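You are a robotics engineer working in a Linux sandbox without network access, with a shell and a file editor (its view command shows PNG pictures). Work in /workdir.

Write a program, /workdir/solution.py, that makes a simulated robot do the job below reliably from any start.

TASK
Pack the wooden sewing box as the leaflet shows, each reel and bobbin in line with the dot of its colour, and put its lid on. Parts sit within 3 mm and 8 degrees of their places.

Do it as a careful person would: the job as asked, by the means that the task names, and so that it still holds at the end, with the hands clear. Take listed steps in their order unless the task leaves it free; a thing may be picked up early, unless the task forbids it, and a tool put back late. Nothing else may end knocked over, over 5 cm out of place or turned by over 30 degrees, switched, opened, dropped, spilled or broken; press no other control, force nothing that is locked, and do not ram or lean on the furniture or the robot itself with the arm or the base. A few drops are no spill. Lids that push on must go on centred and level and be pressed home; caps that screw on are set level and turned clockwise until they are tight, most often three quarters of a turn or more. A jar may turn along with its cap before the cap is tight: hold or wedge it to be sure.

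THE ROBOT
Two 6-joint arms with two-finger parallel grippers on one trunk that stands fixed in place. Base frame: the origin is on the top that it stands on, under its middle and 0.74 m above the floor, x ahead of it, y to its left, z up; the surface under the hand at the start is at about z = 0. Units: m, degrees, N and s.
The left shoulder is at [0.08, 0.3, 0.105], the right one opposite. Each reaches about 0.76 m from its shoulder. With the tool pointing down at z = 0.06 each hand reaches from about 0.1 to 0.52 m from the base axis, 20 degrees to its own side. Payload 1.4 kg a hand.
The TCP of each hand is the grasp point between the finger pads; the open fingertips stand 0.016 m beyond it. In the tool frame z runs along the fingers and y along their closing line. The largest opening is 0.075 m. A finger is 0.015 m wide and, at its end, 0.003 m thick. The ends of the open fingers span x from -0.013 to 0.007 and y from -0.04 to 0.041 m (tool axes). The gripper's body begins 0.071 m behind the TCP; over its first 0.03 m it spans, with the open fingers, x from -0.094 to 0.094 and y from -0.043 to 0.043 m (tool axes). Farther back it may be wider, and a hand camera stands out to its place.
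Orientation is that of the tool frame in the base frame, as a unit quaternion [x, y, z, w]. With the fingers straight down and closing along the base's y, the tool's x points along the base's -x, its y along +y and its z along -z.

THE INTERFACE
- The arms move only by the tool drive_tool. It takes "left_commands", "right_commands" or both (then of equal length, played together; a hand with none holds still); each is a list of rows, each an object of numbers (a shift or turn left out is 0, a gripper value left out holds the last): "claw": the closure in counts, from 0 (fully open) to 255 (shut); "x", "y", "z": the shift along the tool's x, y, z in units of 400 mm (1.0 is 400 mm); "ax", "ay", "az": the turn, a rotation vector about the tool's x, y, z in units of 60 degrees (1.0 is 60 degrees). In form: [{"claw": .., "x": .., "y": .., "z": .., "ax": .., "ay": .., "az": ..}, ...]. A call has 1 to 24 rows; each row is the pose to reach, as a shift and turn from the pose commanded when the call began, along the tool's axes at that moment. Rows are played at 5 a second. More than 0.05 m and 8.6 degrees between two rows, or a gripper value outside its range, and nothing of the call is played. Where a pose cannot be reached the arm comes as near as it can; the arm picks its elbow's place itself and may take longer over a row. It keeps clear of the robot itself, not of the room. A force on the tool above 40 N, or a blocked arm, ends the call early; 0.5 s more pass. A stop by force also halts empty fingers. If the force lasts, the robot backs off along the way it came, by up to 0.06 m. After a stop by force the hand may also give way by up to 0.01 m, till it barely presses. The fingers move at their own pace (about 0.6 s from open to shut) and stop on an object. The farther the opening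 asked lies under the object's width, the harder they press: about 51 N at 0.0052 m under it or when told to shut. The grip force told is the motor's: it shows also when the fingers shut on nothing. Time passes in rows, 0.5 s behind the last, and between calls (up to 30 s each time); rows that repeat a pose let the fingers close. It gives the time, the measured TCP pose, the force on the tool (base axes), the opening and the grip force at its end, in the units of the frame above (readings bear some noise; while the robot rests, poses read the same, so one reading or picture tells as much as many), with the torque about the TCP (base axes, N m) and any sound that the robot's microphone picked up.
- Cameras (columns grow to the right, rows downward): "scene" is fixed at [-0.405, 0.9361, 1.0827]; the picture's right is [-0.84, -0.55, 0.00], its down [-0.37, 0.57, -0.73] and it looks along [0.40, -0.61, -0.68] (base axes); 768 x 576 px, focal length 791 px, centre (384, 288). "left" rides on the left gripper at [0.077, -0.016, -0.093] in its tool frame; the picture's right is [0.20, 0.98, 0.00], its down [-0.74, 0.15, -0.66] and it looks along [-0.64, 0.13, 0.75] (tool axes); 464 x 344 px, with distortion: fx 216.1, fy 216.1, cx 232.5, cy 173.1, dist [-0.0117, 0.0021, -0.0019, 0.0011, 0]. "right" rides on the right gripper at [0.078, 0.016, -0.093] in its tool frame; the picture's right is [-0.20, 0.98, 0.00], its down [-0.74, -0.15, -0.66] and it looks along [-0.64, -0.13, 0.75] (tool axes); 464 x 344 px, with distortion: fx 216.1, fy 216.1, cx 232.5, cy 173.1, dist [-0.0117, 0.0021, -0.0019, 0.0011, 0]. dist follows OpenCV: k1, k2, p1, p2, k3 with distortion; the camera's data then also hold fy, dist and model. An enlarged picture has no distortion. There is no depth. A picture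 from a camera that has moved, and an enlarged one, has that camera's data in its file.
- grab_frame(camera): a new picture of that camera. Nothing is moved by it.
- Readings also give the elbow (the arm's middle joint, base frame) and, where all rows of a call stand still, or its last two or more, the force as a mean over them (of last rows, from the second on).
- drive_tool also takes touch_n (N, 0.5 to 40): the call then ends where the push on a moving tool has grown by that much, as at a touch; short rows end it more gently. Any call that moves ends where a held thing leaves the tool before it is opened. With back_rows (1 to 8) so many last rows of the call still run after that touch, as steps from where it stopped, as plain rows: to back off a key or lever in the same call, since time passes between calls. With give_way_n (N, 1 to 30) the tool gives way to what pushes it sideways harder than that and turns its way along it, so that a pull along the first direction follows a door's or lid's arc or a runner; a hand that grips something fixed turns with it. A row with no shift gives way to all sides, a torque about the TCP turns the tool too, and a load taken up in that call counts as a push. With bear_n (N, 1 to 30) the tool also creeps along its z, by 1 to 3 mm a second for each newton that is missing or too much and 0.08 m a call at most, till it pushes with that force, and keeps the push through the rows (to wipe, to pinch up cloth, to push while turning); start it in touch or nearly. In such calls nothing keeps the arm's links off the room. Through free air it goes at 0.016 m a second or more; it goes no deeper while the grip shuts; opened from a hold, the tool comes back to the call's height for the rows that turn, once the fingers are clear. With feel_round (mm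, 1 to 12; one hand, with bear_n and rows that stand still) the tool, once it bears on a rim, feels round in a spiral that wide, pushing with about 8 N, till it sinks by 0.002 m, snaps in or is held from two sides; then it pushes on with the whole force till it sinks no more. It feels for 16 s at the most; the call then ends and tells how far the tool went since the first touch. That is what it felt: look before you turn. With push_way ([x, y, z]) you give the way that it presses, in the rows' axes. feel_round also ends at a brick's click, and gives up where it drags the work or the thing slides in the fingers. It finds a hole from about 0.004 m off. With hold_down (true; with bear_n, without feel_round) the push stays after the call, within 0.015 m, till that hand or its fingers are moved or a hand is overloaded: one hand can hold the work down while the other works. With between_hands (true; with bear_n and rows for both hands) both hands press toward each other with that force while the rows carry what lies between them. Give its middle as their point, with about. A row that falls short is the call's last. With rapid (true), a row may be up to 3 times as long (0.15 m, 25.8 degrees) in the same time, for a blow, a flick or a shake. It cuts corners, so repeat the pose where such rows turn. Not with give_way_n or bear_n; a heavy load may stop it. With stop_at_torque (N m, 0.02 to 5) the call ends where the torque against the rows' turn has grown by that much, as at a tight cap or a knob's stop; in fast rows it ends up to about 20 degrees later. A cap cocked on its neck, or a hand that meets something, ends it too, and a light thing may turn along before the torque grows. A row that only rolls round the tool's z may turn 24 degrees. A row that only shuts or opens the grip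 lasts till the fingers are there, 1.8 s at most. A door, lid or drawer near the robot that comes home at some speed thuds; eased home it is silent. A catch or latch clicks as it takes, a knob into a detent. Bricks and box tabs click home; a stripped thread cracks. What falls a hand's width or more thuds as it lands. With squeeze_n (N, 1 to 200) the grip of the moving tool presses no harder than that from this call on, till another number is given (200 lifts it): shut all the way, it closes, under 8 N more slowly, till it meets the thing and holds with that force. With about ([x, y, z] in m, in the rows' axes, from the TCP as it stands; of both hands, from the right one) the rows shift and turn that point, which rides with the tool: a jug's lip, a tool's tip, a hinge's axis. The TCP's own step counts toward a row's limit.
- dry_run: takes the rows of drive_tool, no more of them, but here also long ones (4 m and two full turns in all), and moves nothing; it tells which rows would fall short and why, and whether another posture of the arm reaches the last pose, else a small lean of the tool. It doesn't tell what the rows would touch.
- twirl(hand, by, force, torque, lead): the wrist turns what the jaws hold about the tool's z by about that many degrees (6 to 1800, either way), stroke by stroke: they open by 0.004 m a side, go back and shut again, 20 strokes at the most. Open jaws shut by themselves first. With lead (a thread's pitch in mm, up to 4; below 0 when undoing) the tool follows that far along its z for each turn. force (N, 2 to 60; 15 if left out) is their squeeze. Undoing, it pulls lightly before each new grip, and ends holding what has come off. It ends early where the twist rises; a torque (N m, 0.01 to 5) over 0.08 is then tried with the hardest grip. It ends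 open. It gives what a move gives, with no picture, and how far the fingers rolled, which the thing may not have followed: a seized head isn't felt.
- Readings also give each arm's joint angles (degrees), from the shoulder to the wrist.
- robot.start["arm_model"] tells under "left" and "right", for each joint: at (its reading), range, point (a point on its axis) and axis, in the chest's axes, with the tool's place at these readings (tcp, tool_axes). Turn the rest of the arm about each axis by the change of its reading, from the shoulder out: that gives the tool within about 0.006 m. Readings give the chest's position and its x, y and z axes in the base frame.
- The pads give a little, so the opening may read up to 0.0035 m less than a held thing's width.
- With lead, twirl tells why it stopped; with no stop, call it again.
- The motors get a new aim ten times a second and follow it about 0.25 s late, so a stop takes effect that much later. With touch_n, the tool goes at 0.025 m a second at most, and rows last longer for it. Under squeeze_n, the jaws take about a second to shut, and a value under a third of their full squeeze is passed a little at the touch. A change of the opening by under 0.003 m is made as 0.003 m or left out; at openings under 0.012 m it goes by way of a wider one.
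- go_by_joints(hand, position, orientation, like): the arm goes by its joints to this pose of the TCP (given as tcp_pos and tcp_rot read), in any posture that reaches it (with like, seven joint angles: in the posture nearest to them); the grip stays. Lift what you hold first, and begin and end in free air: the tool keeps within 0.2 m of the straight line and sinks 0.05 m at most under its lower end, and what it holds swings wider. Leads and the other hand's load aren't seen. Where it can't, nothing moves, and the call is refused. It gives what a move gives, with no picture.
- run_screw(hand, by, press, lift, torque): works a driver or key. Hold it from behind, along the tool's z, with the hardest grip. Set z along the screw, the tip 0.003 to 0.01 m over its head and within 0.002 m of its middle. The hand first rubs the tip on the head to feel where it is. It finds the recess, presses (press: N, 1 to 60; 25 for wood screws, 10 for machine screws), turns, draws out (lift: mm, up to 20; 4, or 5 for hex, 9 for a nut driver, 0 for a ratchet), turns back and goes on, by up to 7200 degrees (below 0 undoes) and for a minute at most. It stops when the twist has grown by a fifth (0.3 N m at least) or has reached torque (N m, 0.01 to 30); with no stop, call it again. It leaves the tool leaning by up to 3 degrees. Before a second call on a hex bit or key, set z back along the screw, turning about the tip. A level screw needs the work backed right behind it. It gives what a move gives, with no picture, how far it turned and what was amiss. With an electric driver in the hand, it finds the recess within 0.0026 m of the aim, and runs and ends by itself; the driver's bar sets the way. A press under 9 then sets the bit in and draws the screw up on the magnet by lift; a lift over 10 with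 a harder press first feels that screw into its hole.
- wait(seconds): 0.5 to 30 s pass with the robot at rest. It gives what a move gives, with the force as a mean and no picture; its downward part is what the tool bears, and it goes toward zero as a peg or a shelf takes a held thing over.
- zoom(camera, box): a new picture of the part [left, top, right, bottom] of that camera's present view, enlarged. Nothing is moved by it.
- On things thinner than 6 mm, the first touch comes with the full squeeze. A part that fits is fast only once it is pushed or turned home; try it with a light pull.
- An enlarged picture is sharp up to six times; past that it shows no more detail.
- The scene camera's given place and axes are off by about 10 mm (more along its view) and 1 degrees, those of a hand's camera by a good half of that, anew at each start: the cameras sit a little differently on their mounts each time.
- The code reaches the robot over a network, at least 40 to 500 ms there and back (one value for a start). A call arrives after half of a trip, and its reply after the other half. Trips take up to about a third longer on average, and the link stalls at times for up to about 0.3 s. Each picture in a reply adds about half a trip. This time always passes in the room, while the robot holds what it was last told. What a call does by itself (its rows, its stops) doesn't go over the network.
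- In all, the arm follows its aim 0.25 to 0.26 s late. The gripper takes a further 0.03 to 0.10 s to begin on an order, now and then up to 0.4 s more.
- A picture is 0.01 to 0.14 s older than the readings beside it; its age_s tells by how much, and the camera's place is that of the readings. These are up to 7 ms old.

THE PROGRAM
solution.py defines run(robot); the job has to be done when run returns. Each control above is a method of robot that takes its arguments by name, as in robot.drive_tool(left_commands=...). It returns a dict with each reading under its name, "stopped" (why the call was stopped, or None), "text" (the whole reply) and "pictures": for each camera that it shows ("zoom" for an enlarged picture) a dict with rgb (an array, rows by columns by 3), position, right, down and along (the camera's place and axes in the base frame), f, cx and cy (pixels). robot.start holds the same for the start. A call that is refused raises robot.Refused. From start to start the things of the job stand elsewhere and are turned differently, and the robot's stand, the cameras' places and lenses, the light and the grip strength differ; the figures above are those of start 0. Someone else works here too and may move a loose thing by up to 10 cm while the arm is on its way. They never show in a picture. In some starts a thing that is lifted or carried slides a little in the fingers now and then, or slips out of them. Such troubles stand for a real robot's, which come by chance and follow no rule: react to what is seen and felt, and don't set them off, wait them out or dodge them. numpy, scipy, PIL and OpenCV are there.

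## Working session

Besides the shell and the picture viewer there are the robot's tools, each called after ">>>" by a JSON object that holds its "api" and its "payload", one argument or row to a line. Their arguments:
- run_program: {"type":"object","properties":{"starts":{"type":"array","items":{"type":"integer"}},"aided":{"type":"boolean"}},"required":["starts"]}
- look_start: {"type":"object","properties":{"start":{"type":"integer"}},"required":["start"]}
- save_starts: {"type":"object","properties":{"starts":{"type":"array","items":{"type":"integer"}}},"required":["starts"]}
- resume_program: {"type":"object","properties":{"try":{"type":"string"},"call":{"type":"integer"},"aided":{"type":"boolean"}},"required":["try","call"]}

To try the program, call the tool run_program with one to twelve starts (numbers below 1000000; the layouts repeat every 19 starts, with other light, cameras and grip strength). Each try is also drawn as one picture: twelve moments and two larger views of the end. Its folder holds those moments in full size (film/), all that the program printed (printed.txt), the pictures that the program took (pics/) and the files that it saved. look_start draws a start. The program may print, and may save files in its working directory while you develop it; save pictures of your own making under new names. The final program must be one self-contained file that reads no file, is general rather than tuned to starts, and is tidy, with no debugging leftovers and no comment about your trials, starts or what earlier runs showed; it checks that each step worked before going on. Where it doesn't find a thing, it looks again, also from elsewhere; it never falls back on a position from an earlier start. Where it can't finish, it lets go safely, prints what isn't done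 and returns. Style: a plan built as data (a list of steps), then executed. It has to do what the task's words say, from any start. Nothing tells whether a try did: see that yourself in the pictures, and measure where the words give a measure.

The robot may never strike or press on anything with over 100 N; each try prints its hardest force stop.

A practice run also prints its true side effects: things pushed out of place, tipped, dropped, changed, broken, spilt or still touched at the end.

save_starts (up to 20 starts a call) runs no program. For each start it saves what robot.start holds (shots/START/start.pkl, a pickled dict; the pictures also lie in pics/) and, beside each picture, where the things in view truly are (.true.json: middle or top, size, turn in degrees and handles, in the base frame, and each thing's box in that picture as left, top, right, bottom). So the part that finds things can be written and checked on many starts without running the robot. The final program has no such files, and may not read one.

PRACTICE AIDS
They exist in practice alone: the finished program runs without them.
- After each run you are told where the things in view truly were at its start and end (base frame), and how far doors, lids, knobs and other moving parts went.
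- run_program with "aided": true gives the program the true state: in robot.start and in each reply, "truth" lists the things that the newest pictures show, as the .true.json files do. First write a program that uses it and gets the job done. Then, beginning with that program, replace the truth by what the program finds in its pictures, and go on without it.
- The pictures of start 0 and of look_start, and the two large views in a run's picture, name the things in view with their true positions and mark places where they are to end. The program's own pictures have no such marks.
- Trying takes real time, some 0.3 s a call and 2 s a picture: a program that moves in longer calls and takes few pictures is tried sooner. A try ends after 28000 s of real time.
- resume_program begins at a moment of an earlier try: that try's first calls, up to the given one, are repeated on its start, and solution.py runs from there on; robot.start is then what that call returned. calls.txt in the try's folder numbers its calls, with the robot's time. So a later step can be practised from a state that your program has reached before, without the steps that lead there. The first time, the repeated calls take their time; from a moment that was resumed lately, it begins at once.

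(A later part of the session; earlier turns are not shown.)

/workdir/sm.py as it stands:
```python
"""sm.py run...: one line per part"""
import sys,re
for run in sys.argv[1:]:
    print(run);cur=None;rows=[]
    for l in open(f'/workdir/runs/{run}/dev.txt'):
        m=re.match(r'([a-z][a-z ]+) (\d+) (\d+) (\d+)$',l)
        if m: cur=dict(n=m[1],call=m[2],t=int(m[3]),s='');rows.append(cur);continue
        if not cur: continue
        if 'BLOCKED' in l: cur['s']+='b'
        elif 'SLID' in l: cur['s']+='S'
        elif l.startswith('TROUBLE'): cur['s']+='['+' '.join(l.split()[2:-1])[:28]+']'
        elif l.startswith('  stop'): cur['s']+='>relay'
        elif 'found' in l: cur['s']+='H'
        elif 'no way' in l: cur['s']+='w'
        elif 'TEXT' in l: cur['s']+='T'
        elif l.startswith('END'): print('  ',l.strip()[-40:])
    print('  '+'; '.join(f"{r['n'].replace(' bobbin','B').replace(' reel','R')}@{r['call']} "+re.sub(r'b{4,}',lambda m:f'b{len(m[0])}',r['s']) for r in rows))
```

>>> {"api": "run_program", "payload": {
  "starts": [3001,3002,3003,3004,3005,3006,3007,3008,3009,3010,3011,3012],
  "aided": true
}}

```text
start 3001: the program ran to its end; ended at 1323 s after 829 calls; force stops 0; side effects: none; picture: runs/041_start3001/film.png
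truly, at the start (base frame, m): wooden sewing box middle [0.393, 0.13, 0.034], turned -87.0 degrees; cotton reel middle [0.435, -0.196, 0.028], turned -90.0 degrees; plastic bobbin middle [0.279, -0.299, 0.006], turned 93.0 degrees; cotton reel middle [0.376, -0.186, 0.028], turned -75.0 degrees; plastic bobbin middle [0.315, -0.134, 0.012], turned -90.0 degrees; cotton reel middle [0.449, -0.055, 0.028], turned -125.0 degrees; plastic bobbin middle [0.257, -0.162, 0.012], turned -92.0 degrees; cotton reel middle [0.435, -0.134, 0.028], turned -90.0 degrees; cotton reel middle [0.433, -0.303, 0.025], turned -145.0 degrees; plastic bobbin middle [0.315, -0.258, 0.012], turned -90.0 degrees; pink tape measure middle [0.29, -0.075, 0.015], turned -90.0 degrees; green pincushion middle [0.315, -0.196, 0.026], turned -90.0 degrees; brass thimble middle [0.49, -0.298, 0.011], turned 49.0 degrees; purple needle tube middle [0.375, -0.134, 0.032], turned -90.0 degrees; blue marking chalk middle [0.375, -0.072, 0.026], turned -90.0 degrees; wooden divider middle [0.487, -0.165, 0.031], turned 0.0 degrees
truly, at the end (base frame, m): wooden sewing box middle [0.393, 0.129, 0.034], turned -87.0 degrees; sewing box lid middle [0.394, 0.129, 0.08], turned -87.0 degrees; parts board middle [0.334, 0.473, 0.005], turned -70.0 degrees; parts board middle [0.363, -0.163, 0.01], turned -90.0 degrees; yellow t-shirt middle [0.362, 0.741, 0.032], its own corners (two of the hem, then the upper outer ends) [[0.441, 0.745, 0.001], [0.369, 0.737, 0.001], [0.313, 0.839, 0.001], [0.417, 0.664, 0.001]], the middle of its top edge [0.278, 0.764, 0.005], 20% lying open; folded blue t-shirt middle [0.105, 0.86, 0.031], turned -89.0 degrees; folded blue t-shirt middle [0.115, 0.864, 0.01],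 turned -91.0 degrees
put the reels on their pegs: the fingers missed the red reel
put the bobbins on their pins: the white bobbin is not seen where it was
The sewing box is packed and its lid is on.

start 3002: the program ran to its end; ended at 1336 s after 781 calls; force stops 0; side effects: none; picture: runs/041_start3002/film.png
truly, at the start (base frame, m): wooden sewing box middle [0.365, 0.13, 0.034], turned -90.0 degrees; cotton reel middle [0.512, -0.3, 0.022], turned -55.0 degrees; plastic bobbin middle [0.106, -0.069, 0.006], turned 118.0 degrees; cotton reel middle [0.375, -0.258, 0.028], turned -90.0 degrees; plastic bobbin middle [0.381, -0.162, 0.012], turned 155.0 degrees; cotton reel middle [0.415, -0.055, 0.028], turned 77.0 degrees; plastic bobbin middle [0.266, -0.224, 0.012], turned -117.0 degrees; cotton reel middle [0.414, -0.109, 0.028], turned 5.0 degrees; plastic bobbin middle [0.045, -0.155, 0.006], turned -145.0 degrees; cotton reel middle [0.435, -0.258, 0.028], turned -90.0 degrees; plastic bobbin middle [0.315, -0.258, 0.012], turned -90.0 degrees; pink tape measure middle [0.275, -0.077, 0.015], turned 57.0 degrees; green pincushion middle [0.315, -0.196, 0.026], turned -90.0 degrees; purple needle tube middle [0.393, -0.208, 0.032], turned 159.0 degrees; blue marking chalk middle [0.375, -0.072, 0.026], turned -90.0 degrees; wooden divider middle [0.487, -0.165, 0.031], turned 0.0 degrees
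truly, at the end (base frame, m): wooden sewing box middle [0.365, 0.13, 0.034], turned -90.0 degrees; sewing box lid middle [0.365, 0.13, 0.08], turned 90.0 degrees; parts board middle [0.338, 0.44, 0.005], turned -93.0 degrees; parts board middle [0.365, -0.165, 0.01], turned -90.0 degrees; yellow t-shirt middle [0.362, 0.741, 0.032], its own corners (two of the hem, then the upper outer ends) [[0.441, 0.745, 0.001], [0.369, 0.737, 0.001], [0.313, 0.839, 0.001], [0.417, 0.664, 0.001]], the middle of its top edge [0.278, 0.764, 0.005], 20% lying open; folded blue t-shirt middle [0.105, 0.86, 0.031], turned -89.0 degrees
put the bobbins on their pins: the blue bobbin is not seen where it was
The sewing box is packed and its lid is on.

start 3003: the program ran to its end; ended at 1006 s after 712 calls; force stops 0; side effects: none; picture: runs/041_start3003/film.png
truly, at the start (base frame, m): wooden sewing box middle [0.314, 0.195, 0.034], turned -166.0 degrees; cotton reel middle [0.435, -0.096, 0.028], turned -90.0 degrees; plastic bobbin middle [0.246, -0.169, 0.012], turned 125.0 degrees; cotton reel middle [0.388, -0.109, 0.028], turned 11.0 degrees; plastic bobbin middle [0.424, 0.009, 0.012], turned 125.0 degrees; cotton reel middle [0.487, -0.224, 0.015], turned -180.0 degrees; plastic bobbin middle [0.189, -0.157, 0.006], turned 98.0 degrees; cotton reel middle [0.435, -0.034, 0.028], turned -90.0 degrees; plastic bobbin middle [0.151, 0.01, 0.006], turned -131.0 degrees; cotton reel middle [0.435, -0.158, 0.028], turned -90.0 degrees; plastic bobbin middle [0.315, -0.158, 0.012], turned -90.0 degrees; pink tape measure middle [0.283, 0.005, 0.015], turned -4.0 degrees; green pincushion middle [0.329, -0.111, 0.026], turned 77.0 degrees; brass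 thimble middle [0.396, -0.066, 0.017], turned 108.0 degrees; purple needle tube middle [0.379, -0.218, 0.008], turned -1.0 degrees; blue marking chalk middle [0.375, 0.028, 0.026], turned -90.0 degrees
truly, at the end (base frame, m): wooden sewing box middle [0.312, 0.201, 0.034], turned -165.0 degrees; sewing box lid middle [0.312, 0.2, 0.08], turned -165.0 degrees; parts board middle [0.344, 0.57, 0.005], turned -85.0 degrees; parts board middle [0.367, -0.064, 0.01], turned -91.0 degrees
The sewing box is packed and its lid is on.

start 3004: the program ran to its end; ended at 1173 s after 766 calls; force stops 0; side effects: none; picture: runs/041_start3004/film.png
truly, at the start (base frame, m): wooden sewing box middle [0.369, 0.227, 0.034], turned 92.0 degrees; cotton reel middle [0.435, -0.096, 0.028], turned -90.0 degrees; plastic bobbin middle [0.281, -0.19, 0.01], turned 84.0 degrees; cotton reel middle [0.375, -0.158, 0.028], turned -90.0 degrees; plastic bobbin middle [0.413, 0.023, 0.012], turned 104.0 degrees; cotton reel middle [0.307, 0.007, 0.028], turned -77.0 degrees; plastic bobbin middle [0.194, 0.064, 0.006], turned 98.0 degrees; cotton reel middle [0.435, -0.034, 0.028], turned -90.0 degrees; plastic bobbin middle [0.245, 0.042, 0.012], turned -120.0 degrees; cotton reel middle [0.371, -0.077, 0.028], turned 51.0 degrees; plastic bobbin middle [0.315, -0.158, 0.012], turned -90.0 degrees; pink tape measure middle [0.141, 0.049, 0.009], turned -94.0 degrees; green pincushion middle [0.315, -0.096, 0.026], turned -90.0 degrees; brass thimble middle [0.46, -0.2, 0.011], turned 24.0 degrees; purple needle tube middle [0.436, -0.16, 0.032], turned -32.0 degrees; blue marking chalk middle [0.375, 0.028, 0.026], turned -90.0 degrees
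truly, at the end (base frame, m): wooden sewing box middle [0.374, 0.227, 0.034], turned 92.0 degrees; sewing box lid middle [0.374, 0.226, 0.08], turned 92.0 degrees; parts board middle [0.33, 0.549, 0.005], turned -97.0 degrees; parts board middle [0.364, -0.065, 0.01], turned -90.0 degrees
put the bobbins on their pins: the white bobbin is not seen where it was
The sewing box is packed and its lid is on.

start 3005: the program ran to its end; ended at 1034 s after 748 calls; force stops 0; side effects: none; picture: runs/041_start3005/film.png
truly, at the start (base frame, m): wooden sewing box middle [0.392, 0.233, 0.034], turned -89.0 degrees; cotton reel middle [0.522, -0.092, 0.022], turned 2.0 degrees; plastic bobbin middle [0.3, -0.195, 0.006], turned 71.0 degrees; cotton reel middle [0.349, -0.156, 0.028], turned -169.0 degrees; plastic bobbin middle [0.323, 0.024, 0.012], turned 91.0 degrees; cotton reel middle [0.435, 0.028, 0.028], turned -90.0 degrees; plastic bobbin middle [0.081, -0.132, 0.006], turned -105.0 degrees; cotton reel middle [0.435, -0.034, 0.028], turned -90.0 degrees; plastic bobbin middle [0.187, 0.032, 0.006], turned -115.0 degrees; cotton reel middle [0.39, -0.094, 0.028], turned 174.0 degrees; plastic bobbin middle [0.338, -0.044, 0.012], turned -122.0 degrees; pink tape measure middle [0.124, -0.021, 0.009], turned -153.0 degrees; green pincushion middle [0.315, -0.096, 0.026], turned -90.0 degrees; brass thimble middle [0.418, 0.066, 0.011], turned -17.0 degrees; purple needle tube middle [0.451, -0.096, 0.032], turned 14.0 degrees; blue marking chalk middle [0.375, 0.028, 0.026], turned -90.0 degrees
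truly, at the end (base frame, m): wooden sewing box middle [0.393, 0.233, 0.034], turned -89.0 degrees; sewing box lid middle [0.393, 0.233, 0.08], turned -89.0 degrees; parts board middle [0.318, 0.557, 0.005], turned -95.0 degrees; parts board middle [0.367, -0.065, 0.01], turned -90.0 degrees
The sewing box is packed and its lid is on.

start 3006: the program ran to its end; ended at 1544 s after 831 calls; force stops 0; side effects: none; picture: runs/041_start3006/film.png
truly, at the start (base frame, m): wooden sewing box middle [0.303, 0.236, 0.034], turned 157.0 degrees; cotton reel middle [0.435, -0.096, 0.028], turned -90.0 degrees; plastic bobbin middle [0.257, -0.014, 0.012], turned -123.0 degrees; cotton reel middle [0.374, -0.184, 0.028], turned -135.0 degrees; plastic bobbin middle [0.315, -0.034, 0.012], turned -90.0 degrees; cotton reel middle [0.385, -0.064, 0.028], turned 148.0 degrees; plastic bobbin middle [0.13, 0.016, 0.006], turned -82.0 degrees; cotton reel middle [0.309, -0.174, 0.028], turned 120.0 degrees; plastic bobbin middle [0.138, -0.035, 0.006], turned 156.0 degrees; cotton reel middle [0.435, -0.158, 0.028], turned -90.0 degrees; plastic bobbin middle [0.313, 0.02, 0.012], turned -22.0 degrees; pink tape measure middle [0.056, -0.091, 0.009], turned -8.0 degrees; green pincushion middle [0.315, -0.096, 0.026], turned -90.0 degrees; brass thimble middle [0.508, -0.209, 0.008], turned -1.0 degrees; purple needle tube middle [0.389, -0.129, 0.032], turned 165.0 degrees; blue marking chalk middle [0.375, 0.028, 0.026], turned -90.0 degrees
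truly, at the end (base frame, m): wooden sewing box middle [0.308, 0.247, 0.034], turned 155.0 degrees; sewing box lid middle [0.307, 0.246, 0.08], turned 155.0 degrees; parts board middle [0.34, 0.54, 0.005], turned -92.0 degrees; parts board middle [0.366, -0.064, 0.01], turned -90.0 degrees
put the reels on their pegs: the white reel is not seen where it was
The sewing box is packed and its lid is on.

start 3007: the program ran to its end; ended at 1428 s after 1007 calls; force stops 0; side effects: none; picture: runs/041_start3007/film.png
truly, at the start (base frame, m): wooden sewing box middle [0.32, 0.138, 0.034], turned -90.0 degrees; cotton reel middle [0.436, -0.179, 0.028], turned -93.0 degrees; plastic bobbin middle [0.211, -0.222, 0.006], turned -73.0 degrees; cotton reel middle [0.375, -0.258, 0.028], turned -90.0 degrees; plastic bobbin middle [0.339, -0.123, 0.012], turned -90.0 degrees; cotton reel middle [0.44, -0.007, 0.015], turned -3.0 degrees; plastic bobbin middle [0.096, -0.171, 0.006], turned -87.0 degrees; cotton reel middle [0.373, -0.206, 0.028], turned -90.0 degrees; plastic bobbin middle [0.3, -0.098, 0.012], turned 85.0 degrees; cotton reel middle [0.435, -0.258, 0.028], turned -90.0 degrees; plastic bobbin middle [0.319, -0.293, 0.009], turned -74.0 degrees; pink tape measure middle [0.09, -0.044, 0.009], turned 8.0 degrees; green pincushion middle [0.315, -0.196, 0.026], turned -90.0 degrees; brass thimble middle [0.348, -0.074, 0.017], turned 174.0 degrees; purple needle tube middle [0.435, -0.219, 0.032], turned -31.0 degrees; blue marking chalk middle [0.375, -0.072, 0.026], turned -90.0 degrees
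truly, at the end (base frame, m): wooden sewing box middle [0.32, 0.138, 0.034], turned -90.0 degrees; sewing box lid middle [0.321, 0.137, 0.08], turned -90.0 degrees; parts board middle [0.334, 0.445, 0.005], turned -78.0 degrees; parts board middle [0.364, -0.165, 0.01], turned -90.0 degrees; yellow t-shirt middle [0.362, 0.741, 0.032], its own corners (two of the hem, then the upper outer ends) [[0.441, 0.745, 0.001], [0.369, 0.737, 0.001], [0.313, 0.839, 0.001], [0.417, 0.664, 0.001]], the middle of its top edge [0.278, 0.764, 0.005], 20% lying open
put the reels on their pegs: the blue reel is not seen where it was
put the reels on their pegs: the right arm was stopped: stopped in row 7 (right hand): the held thing left the tool; the commanded pose is now the measured one
put the bobbins on their pins: the left arm fell short
put in the pincushion, the thimble and the chalk: the chalk is not on its seat
The sewing box is packed and its lid is on.

start 3008: the program ran to its end; ended at 1176 s after 822 calls; force stops 0; side effects: none; picture: runs/041_start3008/film.png
truly, at the start (base frame, m): wooden sewing box middle [0.372, 0.144, 0.034], turned -92.0 degrees; cotton reel middle [0.388, -0.281, 0.028], turned 161.0 degrees; plastic bobbin middle [0.21, -0.223, 0.006], turned -96.0 degrees; cotton reel middle [0.446, -0.133, 0.028], turned -21.0 degrees; plastic bobbin middle [0.414, -0.185, 0.012], turned 174.0 degrees; cotton reel middle [0.423, -0.054, 0.028], turned 127.0 degrees; plastic bobbin middle [0.14, -0.226, 0.006], turned 128.0 degrees; cotton reel middle [0.324, -0.303, 0.025], turned -8.0 degrees; plastic bobbin middle [0.258, -0.094, 0.012], turned -130.0 degrees; cotton reel middle [0.479, -0.318, 0.015], turned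 179.0 degrees; plastic bobbin middle [0.315, -0.258, 0.012], turned -90.0 degrees; pink tape measure middle [0.146, -0.041, 0.009], turned -12.0 degrees; green pincushion middle [0.355, -0.201, 0.026], turned -62.0 degrees; brass thimble middle [0.329, -0.055, 0.017], turned 92.0 degrees; purple needle tube middle [0.347, -0.132, 0.032], turned -172.0 degrees; blue marking chalk middle [0.375, -0.072, 0.026], turned -90.0 degrees
truly, at the end (base frame, m): wooden sewing box middle [0.37, 0.144, 0.034], turned -91.0 degrees; sewing box lid middle [0.37, 0.144, 0.08], turned -91.0 degrees; parts board middle [0.323, 0.455, 0.005], turned -102.0 degrees; parts board middle [0.364, -0.164, 0.01], turned -90.0 degrees; yellow t-shirt middle [0.362, 0.741, 0.032], its own corners (two of the hem, then the upper outer ends) [[0.441, 0.745, 0.001], [0.369, 0.737, 0.001], [0.313, 0.839, 0.001], [0.417, 0.664, 0.001]], the middle of its top edge [0.278, 0.764, 0.005], 20% lying open
The sewing box is packed and its lid is on.

start 3009: the program ran to its end; ended at 1158 s after 740 calls; force stops 0; side effects: none; picture: runs/041_start3009/film.png
truly, at the start (base frame, m): wooden sewing box middle [0.294, 0.098, 0.034], turned 157.0 degrees; cotton reel middle [0.435, -0.246, 0.028], turned -90.0 degrees; plastic bobbin middle [0.293, -0.198, 0.012], turned -120.0 degrees; cotton reel middle [0.379, -0.329, 0.028], turned -54.0 degrees; plastic bobbin middle [0.506, -0.348, 0.006], turned -4.0 degrees; cotton reel middle [0.435, -0.122, 0.028], turned -90.0 degrees; plastic bobbin middle [0.26, -0.148, 0.012], turned 58.0 degrees; cotton reel middle [0.381, -0.223, 0.028], turned 119.0 degrees; cotton reel middle [0.435, -0.308, 0.028], turned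 -90.0 degrees; plastic bobbin middle [0.38, -0.268, 0.012], turned 3.0 degrees; pink tape measure middle [0.169, -0.111, 0.009], turned 161.0 degrees; green pincushion middle [0.313, -0.278, 0.026], turned -52.0 degrees; brass thimble middle [0.329, -0.098, 0.017], turned -93.0 degrees; purple needle tube middle [0.389, -0.168, 0.032], turned 147.0 degrees; blue marking chalk middle [0.375, -0.122, 0.026], turned -90.0 degrees; wooden divider middle [0.487, -0.215, 0.031], turned 0.0 degrees
truly, at the end (base frame, m): wooden sewing box middle [0.294, 0.101, 0.034], turned 158.0 degrees; sewing box lid middle [0.295, 0.101, 0.08], turned -22.0 degrees; parts board middle [0.332, 0.413, 0.005], turned -99.0 degrees; parts board middle [0.368, -0.214, 0.01], turned -90.0 degrees
The sewing box is packed and its lid is on.

start 3010: the program ran to its end; ended at 1293 s after 799 calls; force stops 0; side effects: none; picture: runs/041_start3010/film.png
truly, at the start (base frame, m): wooden sewing box middle [0.339, 0.235, 0.034], turned -93.0 degrees; cotton reel middle [0.435, -0.096, 0.028], turned -90.0 degrees; plastic bobbin middle [0.064, -0.085, 0.006], turned 148.0 degrees; cotton reel middle [0.374, -0.183, 0.028], turned -179.0 degrees; plastic bobbin middle [0.426, -0.138, 0.012], turned -73.0 degrees; cotton reel middle [0.435, 0.028, 0.028], turned -90.0 degrees; plastic bobbin middle [0.165, -0.074, 0.006], turned 116.0 degrees; cotton reel middle [0.435, -0.034, 0.028], turned -90.0 degrees; plastic bobbin middle [0.199, 0.05, 0.006], turned -155.0 degrees; cotton reel middle [0.474, -0.22, 0.015], turned 178.0 degrees; plastic bobbin middle [0.315, -0.158, 0.012], turned -90.0 degrees; pink tape measure middle [0.127, 0.008, 0.009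], turned -153.0 degrees; green pincushion middle [0.315, -0.096, 0.026], turned -90.0 degrees; brass thimble middle [0.494, 0.081, 0.008], turned 1.0 degrees; purple needle tube middle [0.375, -0.034, 0.032], turned -90.0 degrees; blue marking chalk middle [0.375, 0.028, 0.026], turned -90.0 degrees
truly, at the end (base frame, m): wooden sewing box middle [0.339, 0.234, 0.034], turned -93.0 degrees; sewing box lid middle [0.34, 0.233, 0.08], turned 87.0 degrees; parts board middle [0.345, 0.529, 0.005], turned -83.0 degrees; parts board middle [0.366, -0.063, 0.01], turned -90.0 degrees
put the reels on their pegs: no way to set the yellow reel down
put the reels on their pegs: no way to set the yellow reel down
The sewing box is packed and its lid is on.

start 3011: the program ran to its end; ended at 1519 s after 801 calls; force stops 0; side effects: none; picture: runs/041_start3011/film.png
truly, at the start (base frame, m): wooden sewing box middle [0.341, 0.245, 0.034], turned -10.0 degrees; cotton reel middle [0.494, -0.202, 0.022], turned 165.0 degrees; plastic bobbin middle [0.246, -0.07, 0.012], turned -171.0 degrees; cotton reel middle [0.37, -0.182, 0.028], turned 153.0 degrees; cotton reel middle [0.411, 0.028, 0.028], turned -3.0 degrees; plastic bobbin middle [0.131, -0.112, 0.006], turned 128.0 degrees; cotton reel middle [0.422, -0.07, 0.028], turned -85.0 degrees; plastic bobbin middle [0.249, -0.199, 0.006], turned 145.0 degrees; cotton reel middle [0.435, -0.158, 0.028], turned -90.0 degrees; plastic bobbin middle [0.315, -0.158, 0.012], turned -90.0 degrees; pink tape measure middle [0.263, 0.058, 0.015], turned 103.0 degrees; green pincushion middle [0.315, -0.096, 0.026], turned -90.0 degrees; purple needle tube middle [0.375, -0.034, 0.032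], turned -90.0 degrees; blue marking chalk middle [0.375, 0.028, 0.026], turned -90.0 degrees; wooden divider middle [0.487, -0.065, 0.031], turned 0.0 degrees; sewing box lid middle [0.308, 0.56, 0.024], turned 86.0 degrees
truly, at the end (base frame, m): wooden sewing box middle [0.341, 0.242, 0.034], turned -9.0 degrees; cotton reel middle [0.242, 0.308, 0.03], turned -87.0 degrees; plastic bobbin middle [0.225, 0.203, 0.038], turned 4.0 degrees; cotton reel middle [0.278, 0.302, 0.03], turned -123.0 degrees; cotton reel middle [0.315, 0.297, 0.03], turned -83.0 degrees; plastic bobbin middle [0.298, 0.192, 0.038], turned 160.0 degrees; cotton reel middle [0.351, 0.291, 0.03], turned -53.0 degrees; plastic bobbin middle [0.336, 0.186, 0.038], turned -173.0 degrees; cotton reel middle [0.388, 0.286, 0.03], turned -63.0 degrees; plastic bobbin middle [0.372, 0.181, 0.038], turned -112.0 degrees; pink tape measure middle [0.263, 0.058, 0.015], turned 103.0 degrees; green pincushion middle [0.315, -0.096, 0.026], turned -90.0 degrees; purple needle tube middle [0.375, -0.034, 0.032], turned -90.0 degrees; blue marking chalk middle [0.375, 0.028, 0.026], turned -90.0 degrees; wooden divider middle [0.487, -0.065, 0.031], turned 0.0 degrees; sewing box lid middle [0.308, 0.56, 0.024], turned 86.0 degrees
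put the bobbins on their pins: no grip fits the black bobbin
put the bobbins on their pins: no grip fits the black bobbin
put the bobbins on their pins: no grip fits the black bobbin
put the bobbins on their pins: no grip fits the black bobbin
put the bobbins on their pins: no grip fits the black bobbin
put the bobbins on their pins: no grip fits the black bobbin
put the bobbins on their pins: no grip fits the black bobbin
put the bobbins on their pins: no grip fits the black bobbin
put the bobbins on their pins: no grip fits the black bobbin
put the bobbins on their pins: no grip fits the black bobbin
put the bobbins on their pins: no grip fits the black bobbin
put the bobbins on their pins: no grip fits the black bobbin
put the bobbins on their pins: the black bobbin could not be packed
Not done: put the bobbins on their pins; put the tape measure in its ring; put in the pincushion, the thimble and the chalk; put in the needle tube; slide the divider in; check the packed box; put the lid on; check the lid

start 3012: the program ran to its end; ended at 1197 s after 811 calls; force stops 0; side effects: none; picture: runs/041_start3012/film.png
truly, at the start (base frame, m): wooden sewing box middle [0.311, 0.233, 0.034], turned -174.0 degrees; cotton reel middle [0.435, -0.096, 0.028], turned -90.0 degrees; plastic bobbin middle [0.092, -0.167, 0.006], turned -73.0 degrees; cotton reel middle [0.38, -0.199, 0.025], turned 71.0 degrees; plastic bobbin middle [0.513, -0.192, 0.006], turned -67.0 degrees; cotton reel middle [0.435, 0.028, 0.028], turned -90.0 degrees; plastic bobbin middle [0.121, 0.012, 0.006], turned 14.0 degrees; cotton reel middle [0.401, -0.031, 0.028], turned 11.0 degrees; plastic bobbin middle [0.118, -0.121, 0.006], turned -111.0 degrees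; cotton reel middle [0.439, -0.146, 0.028], turned 5.0 degrees; plastic bobbin middle [0.431, -0.19, 0.01], turned -19.0 degrees; pink tape measure middle [0.29, 0.025, 0.015], turned -90.0 degrees; green pincushion middle [0.301, -0.095, 0.026], turned -17.0 degrees; brass thimble middle [0.52, -0.105, 0.011], turned -23.0 degrees; purple needle tube middle [0.353, -0.044, 0.032], turned 176.0 degrees; blue marking chalk middle [0.375, 0.028, 0.026], turned -90.0 degrees
truly, at the end (base frame, m): wooden sewing box middle [0.311, 0.246, 0.034], turned -176.0 degrees; sewing box lid middle [0.311, 0.246, 0.08], turned 4.0 degrees; parts board middle [0.311, 0.567, 0.005], turned -96.0 degrees; parts board middle [0.364, -0.065, 0.01], turned -90.0 degrees
The sewing box is packed and its lid is on.
```

```bash
cd /workdir && ls runs | tail -15 && wc -l mod/*.py && export OMP_NUM_THREADS=1 && python sm.py 041_start3011 && cat runs/041_start3011/printed.txt | head -60
```

```text
039_start2031
039_start2032
040_start2026
041_start3001
041_start3002
041_start3003
041_start3004
041_start3005
041_start3006
041_start3007
041_start3008
041_start3009
041_start3010
041_start3011
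041_start3012
   179 mod/arm.py
    92 mod/belief.py
    62 mod/dev.py
   139 mod/geometry.py
   160 mod/job.py
   311 mod/planner.py
   289 mod/search.py
   233 mod/shapes.py
   402 mod/skills.py
   316 mod/vision.py
   242 mod/world.py
  2425 total
041_start3011
   id on', 'check the lid'] 801 1519.0 1989
  redR@144 ; blueR@178 ; blackR@209 ; yellowR@238 >relay; yellowR@259 ; whiteR@289 >relay; whiteR@314 ; redB@349 ; whiteB@390 ; yellowB@427 ; blueB@461 ; blackB@494 [grip fits the black bobbin]; blackB@497 H[grip fits the black bobbin]; blackB@520 H[grip fits the black bobbin]; blackB@554 H[grip fits the black bobbin]; blackB@573 H[grip fits the black bobbin]; blackB@585 H[grip fits the black bobbin]; blackB@615 H[grip fits the black bobbin]; blackB@634 H[grip fits the black bobbin]; blackB@653 H[grip fits the black bobbin]; blackB@683 H[grip fits the black bobbin]; blackB@706 H[grip fits the black bobbin]; blackB@778 H[grip fits the black bobbin]; blackB@799 [black bobbin could not be pa]
put the bobbins on their pins: no grip fits the black bobbin
put the bobbins on their pins: no grip fits the black bobbin
put the bobbins on their pins: no grip fits the black bobbin
put the bobbins on their pins: no grip fits the black bobbin
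put the bobbins on their pins: no grip fits the black bobbin
put the bobbins on their pins: no grip fits the black bobbin
put the bobbins on their pins: no grip fits the black bobbin
put the bobbins on their pins: no grip fits the black bobbin
put the bobbins on their pins: no grip fits the black bobbin
put the bobbins on their pins: no grip fits the black bobbin
put the bobbins on their pins: no grip fits the black bobbin
put the bobbins on their pins: no grip fits the black bobbin
put the bobbins on their pins: the black bobbin could not be packed
Not done: put the bobbins on their pins; put the tape measure in its ring; put in the pincushion, the thimble and the chalk; put in the needle tube; slide the divider in; check the packed box; put the lid on; check the lid
```

```bash
cd /workdir && cat mod/planner.py
```

```text
from arm import *

# ---------------------------------------------------------------- room to move

TILTS = np.arange(-138, 139, 6) * DEG
PINCH = np.array([-1.5, 0, 11]) * MM
GAP, LET_GO, RELAY = 2.5 * MM, 1.5 * MM, 4.0


class Kind:
    """A sort of part. A hold is (height, spin, offset, width, dislike), in mm and degrees; spins is how often it looks
    the same in a turn about its axis, and flips about its side; set down askew by up to lean, it falls onto its foot;
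    let go by drop above its seat, it slides home."""

    def __init__(self, shape, colour, holds, spins=24, flips=2, lean=18, drop=0):
        self.shape, self.colour, self.round, self.lean, self.drop = shape, colour, spins > 2, lean * DEG, drop * MM
        height, spin, offset, width, self.dislike = np.array(holds, float).T
        self.widths, self.offsets, self.lowest = width * MM, offset * MM, height.min() * MM
        self.spins = turn(Z, np.arange(spins) * 2 * np.pi / spins)
        self.flips = shift(*shape.centre) @ turn(Y, np.arange(flips) * 2 * np.pi / flips) @ shift(*-shape.centre)
        self.twins = (self.flips[:, None] @ self.spins).reshape(-1, 4, 4)
        holds = turn(Z, spin * DEG) @ shift(offset * MM, 0, height * MM)
        self.grasps = self.twins @ (holds @ turn(Y, np.pi - TILTS)[:, None] @ shift(*-PINCH))[:, :, None]
        self.outline = shape.points[::1 + len(shape.points) // 150]

    def nearest(self, goal, T):
        """The pose most like T in which the part looks the same as it does at goal."""
        twins = goal @ self.twins
        best = twins[np.einsum('kij,ij', twins[:, :3, :3], T[:3, :3]).argmax()]
        R = best[:3, :3].T @ T[:3, :3]
        return best @ turn(Z, self.round * np.arctan2(R[Y, X] - R[X, Y], R[X, X] + R[Y, Y]))


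def lopsided(offset):
    """How much a part is apt to cock on its way into its seat when it is held so far from its middle."""
    return (offset / 0.028) ** 4


def heights(width, *levels):
    return [(level, 0, 0, width, 0.25 * i) for i, level in enumerate(levels)]


@functools.cache
def hand_balls(opening):
    """Small balls along the edges of the fingers' hulls, the palm and the camera; the farther from the fingertips, the larger."""
    z, hull = np.r_[16, 13.4, np.arange(10, -42, -3), np.arange(-45, -73, -6)], FINGER[[0, 1, -2, -1]] * (1, 0.94, 1, 1)
    back, front, thick = (np.interp(-z, -hull[:, 0], hull[:, i]) for i in (1, 2, 3))
    finger = np.vstack([np.c_[x, y + opening / MM / 2, z] for x, y in (
        (back, 0 * z), (front, 0 * z), (front, thick), (back + 0.3 * thick, 0.7 * thick), ((back + front) / 2, 0.9 * thick))])
    palm = [(x, y, -70) for x in range(-94, 20, 12) for y in (0, 22, 43)]
    half = np.vstack([np.c_[finger, np.interp(finger[:, Z], (-65, -40, 10), (4, 1.4, 1.2))], np.c_[palm, np.full(len(palm), 5)],
                      [(83, 17, -100, 23), (52, 10, -108, 24), (20, 10, -110, 28)]])
    return np.vstack([half, half * (1, -1, 1, 1)]) * MM


def carry(T, balls):
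    centres = apply(T, balls[:, :3])
    return np.concatenate([centres, np.broadcast_to(balls[:, 3:], (*centres.shape[:-1], 1))], -1)


def stacked(balls):
    """Three balls for each; taken as upright cylinders, as Terrain.clearance takes them, they fit it more closely than one."""
    return np.concatenate([balls + balls[..., 3:] * (0, 0, up, radius - 1) for up, radius in ((-0.4, 0.6), (0.07, 0.87), (0.5, 1))], -2)


def gap_between(balls, others):
    a, b = balls[..., :3], others[..., :3]
    apart = np.sqrt(np.abs((a * a).sum(-1)[..., None] + (b * b).sum(-1)[..., None, :] - 2 * a @ b.swapaxes(-1, -2)))
    return ((apart - others[..., None, :, 3]).min(-1) - balls[..., 3]).min(-1)


class Terrain:
    """The heights of things as seen from above, and for each height how far each place is from anything higher."""

    CELL, CORNER, SIZE = 1.5 * MM, np.array([-0.09, -0.54]), np.array([560, 860])

    def __init__(self, bodies):
        self.height = np.zeros(self.SIZE, np.float32)
        for hull in sorted((apply(body.T, hull) for body in bodies for hull in body.shape.hulls), key=lambda h: h[:, Z].max()):
            step = 0.5 * MM if hull[:, Z].max() < 0.075 else 0.01
            corners = np.round((hull[:, 1::-1] - self.CORNER[::-1]) / self.CELL * 16).astype(np.int32)
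            cv2.fillConvexPoly(self.height, cv2.convexHull(corners), max(np.ceil(hull[:, Z].max() / step - 0.3) * step, 0.0), shift=4)
        self.levels, self.maps = np.unique(self.height), {}

    def cells(self, points):
        return np.clip(np.round((points[..., :2] - self.CORNER) / self.CELL), 0, self.SIZE - 1).astype(np.int32) @ (self.SIZE[1], 1)

    def top(self, points):
        return self.height.ravel()[self.cells(points)]

    def clearance(self, balls, margin=0.0):
        """The least sideways distance from some balls to anything that reaches up to them."""
        radius, cells = balls[..., 3] + margin, self.cells(balls)
        level, room = np.searchsorted(self.levels, balls[..., Z] - radius, 'right') - 1, np.zeros(cells.shape, np.float32)
        for k in np.flatnonzero(np.bincount(level[level >= 0])):
            if k not in self.maps:
                free = cv2.distanceTransform((self.height <= self.levels[k]).astype(np.uint8), cv2.DIST_L2, 5)
                self.maps[k] = (np.minimum(free, 85) * 3).astype(np.uint8).ravel()
            here = level == k
            room[here] = self.maps[k][cells[here]] * (self.CELL / 3)
        return (room - radius).min(-1)

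    def hides(self, points, eyes):
        """The share of some points that is hidden from each of some eyes."""
        along = points[:, None] + (eyes[:, None, None] - points[:, None]) * np.linspace(0.04, 0.6, 15)[:, None]
        return (self.top(along) > along[..., Z]).any(-1).mean(-1)

    def lift(self, kind, T):
        """How far a part has to rise to be free of its neighbours, and the fingers to be free of the part."""
        points, lifts = apply(T, kind.outline), np.arange(0.015, 0.12, 0.005)
        free = self.clearance(carry(shift(z=lifts), np.c_[points, np.full(len(points), 8 * MM)])) > 0
        return max(lifts[free.argmax()], np.ptp(points[:, Z]) - kind.lowest * abs(T[Z, Z]) + 0.012)


LINK_BALLS = (BALLS[:, 0] >= 2) & (BALLS[:, 0] <= 5)
RAISED = -np.array([*((0, shoulder, 0, 0, 0, 0) for shoulder in (0, 5, 11, 19, 30, 45)), (0, 0, 15, 0, 0, 0), (0, 0, 40, 0, 0, 0)]) * DEG
FOLDED = np.array([(-25, 115, 65, 0), (0, 85, 65, 0)]) * DEG


def routes(belief, terrain, hand, goal, gripper, load):
    """Ways, as waypoints in joint angles, that take an arm with the balls of its gripper and its load to a goal; the roomiest first."""
    start = belief.q[hand]
    leave, enter = ([*(q + RAISED), *(np.r_[q[0], bend, q[5]] for bend in FOLDED)] for q in (start, goal))
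    ways = np.array([(start, a, b, goal) for a in leave for b in enter])
    q = np.concatenate([np.linspace(ways[:, i], ways[:, i + 1], n, axis=1)[:, 1:] for i, n in enumerate((6, 36, 7))], 1)[:, :-1]
    arm, tools = belief.balls(hand, q), belief.tool(hand, q)
    load = carry(tools, load)
    balls = np.concatenate([stacked(arm[..., LINK_BALLS, :]), carry(tools, gripper), load], -2)
    other, = set(SIDE) - {hand}
    from_ends = np.minimum(*(length(tools[..., :3, 3] - belief.tool(hand, end)[:3, 3]) for end in (start, goal)))
    tight = [terrain.clearance(balls, margin) < 0 for margin in (0.5 * MM, np.minimum(0.3 * from_ends + MM, 0.014)[..., None], 0.025)]
    struck = tight[0] | (gap_between(arm, np.vstack([belief.balls(other), POLE])) < 0) | (gap_between(load, arm[..., BALLS[:, 0] < 2, :]) < 0.012)
    leaving = np.cumprod(struck, axis=1).astype(bool) & (np.arange(q.shape[1]) < 4)
    effort = np.abs(np.diff(ways, axis=1)).max(2).sum(1) + 2 * (tools[..., Z, 3].max(1) - tools[..., Z, 3].min())
    cost = effort + (4 * leaving + 2 * tight[1] + 0.03 * tight[2]).sum(1)
    cost[(struck & ~leaving).any(1) | (ways[..., 1].min(1) < LOWEST[1])] = np.inf
    return [list(ways[k, 1:]) for k in np.argsort(cost) if np.isfinite(cost[k])]


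# ---------------------------------------------------------------- where and how to hold a part

PARKED = {'left': np.array([75, -35, 125, 70, 0, 0]) * DEG, 'right': np.array([0, -60, 120, 80, 0, 0]) * DEG}


def opening_for(width, gap):
    return round(float(np.clip(width + 2 * gap, 0.013, WIDE)), 3)


def strain(belief, terrain, hand, tools, width, gap, lift, sights):
    """How awkward it is to come straight down to each of some tool poses (infinite: impossible) with some points in sight,
    and the room at the fingers."""
    shape, tools = tools.shape[:-2], tools.reshape(-1, 4, 4)
    cost, room = np.full(len(tools), np.inf), np.zeros(len(tools))
    i = np.flatnonzero((tools[:, Z, Z] < -0.42) & (np.abs(tools[:, Z, Y]) < 0.4))
    if len(i):
        q = belief.joints(hand, tools[i])
        slack = np.minimum(joint_room(q), joint_room(belief.joints(hand, shift(z=lift) @ tools[i])))
        i, q, slack = (a[slack > 1.5 * DEG] for a in (i, q, slack))
    if len(i):
        room[i] = np.min([terrain.clearance(carry(tools[i], hand_balls(w))) for w in {round(width, 3), opening_for(width, gap)}], 0)
        i, q, slack = (a[room[i] > 0] for a in (i, q, slack))
    if len(i):
        other, = set(SIDE) - {hand}
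        arm, cameras = belief.balls(hand, q), shift(z=lift / 2) @ tools[i] @ belief.place(hand)
        free = np.min([terrain.clearance(stacked(arm[:, LINK_BALLS]), 3 * MM),
                       gap_between(arm, np.vstack([belief.balls(other, PARKED[other]), POLE])) - 5 * MM,
                       gap_between(arm[:, BALLS[:, 0] >= 4], np.vstack([FOOT, belief.balls(hand)[:2]])) + 12 * MM], 0)
        cost[i] = (4 * np.exp(-room[i] / (2.5 * MM)) + 4 * np.exp(-room[i] / MM) + 2.5 * np.exp(-slack / (4 * DEG)) + 3 * np.exp(-np.abs(free) / (15 * MM))
                   + 2 * (1 + tools[i, Z, Z]) + 12 * tools[i, Z, Y] ** 2 + 0.06 * q[:, 5] ** 2
                   + 4 * terrain.hides(sights, cameras[:, :3, 3]) ** 2 + 1.5 * np.maximum(cameras[:, Z, Z] + 0.55, 0)
                   + sum(weight * np.exp(-dot(q - bad, q - bad) / (20 * DEG) ** 2) for bad, weight in belief.shunned[hand])
                   + np.where(free > 5 * MM, 0, np.inf))
    return cost.reshape(shape), room.reshape(shape)


@dataclasses.dataclass
class Move:
    """A way down to a part that lies, or is to lie, at pose T."""
    cost: float
    hand: str = ''
    T: np.ndarray = None
    tool: np.ndarray = None
    width: float = 0.0
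    room: float = 0.0
    lift: float = 0.0
    gap: float = 0.0
    final: bool = False
    drop: float = 0.0
    lean: float = 0.0

    @property
    def opening(self):
        return opening_for(self.width, self.gap + min(self.room / 2, 2 * self.gap + MM))


class Router:
    """Plans one part's way to its goal, if need be over stops on the table, where the other hand or another grip takes over.
    With no goal, any stop far enough from where the part is will do. spare holds further poses where it may rest."""

    def __init__(self, belief, terrain, kind, goal, source, spare=()):
        self.belief, self.terrain, self.kind, self.goal, self.source, self.spare = belief, terrain, kind, goal, source, spare
        self.stops, self.depth, self.onward = [], 0, {hand: np.full(kind.grasps.shape[:2], np.inf) for hand in SIDE}
        for hand, drop in itertools.product(SIDE, {0, kind.drop}) if goal is not None else ():
            self.onward[hand] = np.minimum(self.onward[hand], self.table(hand, shift(z=drop) @ goal) + (drop > 0) + lopsided(kind.offsets))

    def sights(self, T):
        """Points of the part that the hand's camera should see just before it is at pose T."""
        centre = self.kind.shape.centre
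        return apply(shift(z=8 * MM) @ T, centre + 0.6 * (self.kind.shape.corners - centre))

    def strains(self, hand, T, grasps, gap=GAP):
        lift = self.terrain.lift(self.kind, T)
        both = [strain(self.belief, self.terrain, hand, T @ grasps[:, k], width, gap, lift, self.sights(T)) for k, width in enumerate(self.kind.widths)]
        return *np.stack(both, 2), lift

    def table(self, hand, T):
        """The least strain at a pose for each tilt and hold."""
        grasps = self.kind.grasps[:, :, :len(self.kind.spins) * (1 + (T[Z, Z] < 0.5 and len(self.kind.flips) > 1))]
        return self.strains(hand, T, grasps, 0)[0].min(2)

    def rests(self, lying):
        """Poses on free parts of the table, well apart."""
        kind, rests = self.kind, [*self.spare]
        spots = shift(*np.array(list(itertools.product(np.arange(0.13, 0.4, 0.02), np.arange(-0.3, 0.3, 0.02)))).T)
        if lying:
            turns = turn(Z, np.arange(6) * np.pi / 3) @ shift(-kind.shape.centre[Z], 0, kind.shape.hi[X]) @ turn(Y, 90 * DEG)
        else:
            turns = turn(Z, np.arange(1 if kind.round else 6) * np.pi / 6)
        for R in turns:
            outline = apply(R, kind.outline) * (1, 1, 0) + (0, 0, MM)
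            room = self.terrain.clearance(carry(spots, np.c_[outline, np.zeros(len(outline))]))
            merit = np.minimum(room, 0.05) - 0.2 * length(spots[:, :2, 3] - (0.2, 0))
            if self.goal is None:
                merit[length(spots[:, :2, 3] - self.source[:2, 3]) < 0.08] = -1
            for _ in range(5 if len(turns) == 1 else 2):
                k = np.where(room > 0.012, merit, -1).argmax()
                if room[k] > 0.012 and merit[k] > -1:
                    rests.append(spots[k] @ R)
                    merit[length(spots[:, :2, 3] - spots[k, :2, 3]) < 0.055] = -1
        return rests

    def leans(self, T, anyhow=False):
        """By how many steps of tilt a part may be set down askew at a stop, and the dislike of each."""
        most = int(self.kind.lean / (6 * DEG) + 0.01) if T[Z, Z] > 0.5 else 0
        return [(k, 1.5 * (k / max(most, 1)) ** 2 if abs(k) <= most else 40 + abs(k)) for k in range(-15, 16) if abs(k) <= most or anyhow]

    def widen(self):
        """Adds stops where the part stands, and the next time stops where it lies."""
        self.depth += 1
        if self.depth == 1 or self.kind.round:
            self.stops += [[T, {hand: self.table(hand, T) for hand in SIDE}, np.inf] for T in self.rests(self.depth > 1)]
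        for _ in range(2):
            for stop in self.stops:
                T, tables, _ = stop
                done = self.goal is None and T[Z, Z] > 0.5
                stop[2] = 0 if done else RELAY * (1 + (T[Z, Z] < 0.5)) + min((tables[h] + self.kind.dislike + self.onward[h]).min() for h in SIDE)
            for (T, tables, later), hand in itertools.product(self.stops, SIDE):
                for k, dislike in self.leans(T):
                    self.onward[hand] = np.minimum(self.onward[hand], np.roll(tables[hand], k, 0) + dislike + later)

    def search(self, moves):
        while True:
            best = min(moves(), key=lambda move: move.cost, default=Move(np.inf))
            if best.cost < (RELAY + 1, 4 * RELAY, np.inf)[self.depth] or self.depth == 2:
                return best
            self.widen()

    def take(self, T, nearness=0.0):
        """The best grasp of the part at pose T, if need be with the fingers less open or less deep;
        with nearness, one that needs little turning of the hand."""
        def moves():
            for hand, (cost, room, lift) in strains.items():
                total = cost + (self.onward[hand] + self.kind.dislike)[..., None] + nearness * self.turning(hand, tools)
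                k = np.unravel_index(total.argmin(), total.shape)
                yield Move(total[k] + dislike, hand, T, tools[k], self.kind.widths[k[1]], room[k], lift, gap)

        best = Move(np.inf)
        for gap, higher, dislike in ((GAP, 0, 0), (LET_GO, 0, 3), (LET_GO, 2 * MM, 5)):
            tools = shift(z=higher) @ T @ self.kind.grasps
            strains = {hand: self.strains(hand, shift(z=higher) @ T, self.kind.grasps, gap) for hand in SIDE}
            if any(np.isfinite(cost).any() for cost, _, _ in strains.values()):
                best = min(best, self.search(moves), key=lambda move: move.cost)
            if best.cost < 4 * RELAY:
                break
        return best

    def put(self, hand, grip, width, stopped, nearness=0.0):
        """The best place to bring the part to, held at pose grip in the tool, after it has stopped so often;
        if nothing else fits, it is set down anyhow."""
        def move(T, poses, dislike, final):
            drops = np.array([0, 2 * MM, 5 * MM]) + final * self.kind.drop * np.array([[0], [1]])
            lift, tools = self.terrain.lift(self.kind, T), shift(z=drops.reshape(-1, 1)) @ poses @ inv(grip)
            cost, room = strain(self.belief, self.terrain, hand, tools, width, 0, lift, self.sights(T))
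            cost = cost + dislike + np.c_[[0, 1.5, 6, 1, 3, 8]] + nearness * self.turning(hand, tools)
            k = np.unravel_index(cost.argmin(), cost.shape)
            return Move(cost[k], hand, T, tools[k], width, max(room[k] - LET_GO, 0), lift, LET_GO, final, drops.flat[k[0]])

        def moves(anyhow=False):
            if self.goal is not None:
                yield move(self.goal, self.goal @ self.kind.twins, lopsided(apply(inv(grip), PINCH)[X] * (not self.kind.round)), True)
            for T, _, later in self.stops:
                for k, dislike in self.leans(T, anyhow):
                    poses = T @ self.kind.twins @ twist(np.r_[0, 0, 0, grip[Y, :3] * k * 6 * DEG], self.kind.shape.centre)
                    poses[:, Z, 3] += apply(T, self.kind.outline)[:, Z].min() - apply(poses, self.kind.outline)[..., Z].min(1)
                    yield move(T, poses, dislike + min(later, 100) + RELAY * stopped, False)

        best = self.search(moves)
        return best if np.isfinite(best.cost) else self.search(functools.partial(moves, True))

    def turning(self, hand, tools):
        return np.sqrt(np.abs(3 - np.einsum('...ij,ij', tools[..., :3, :3], self.belief.tool(hand)[:3, :3])))
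```

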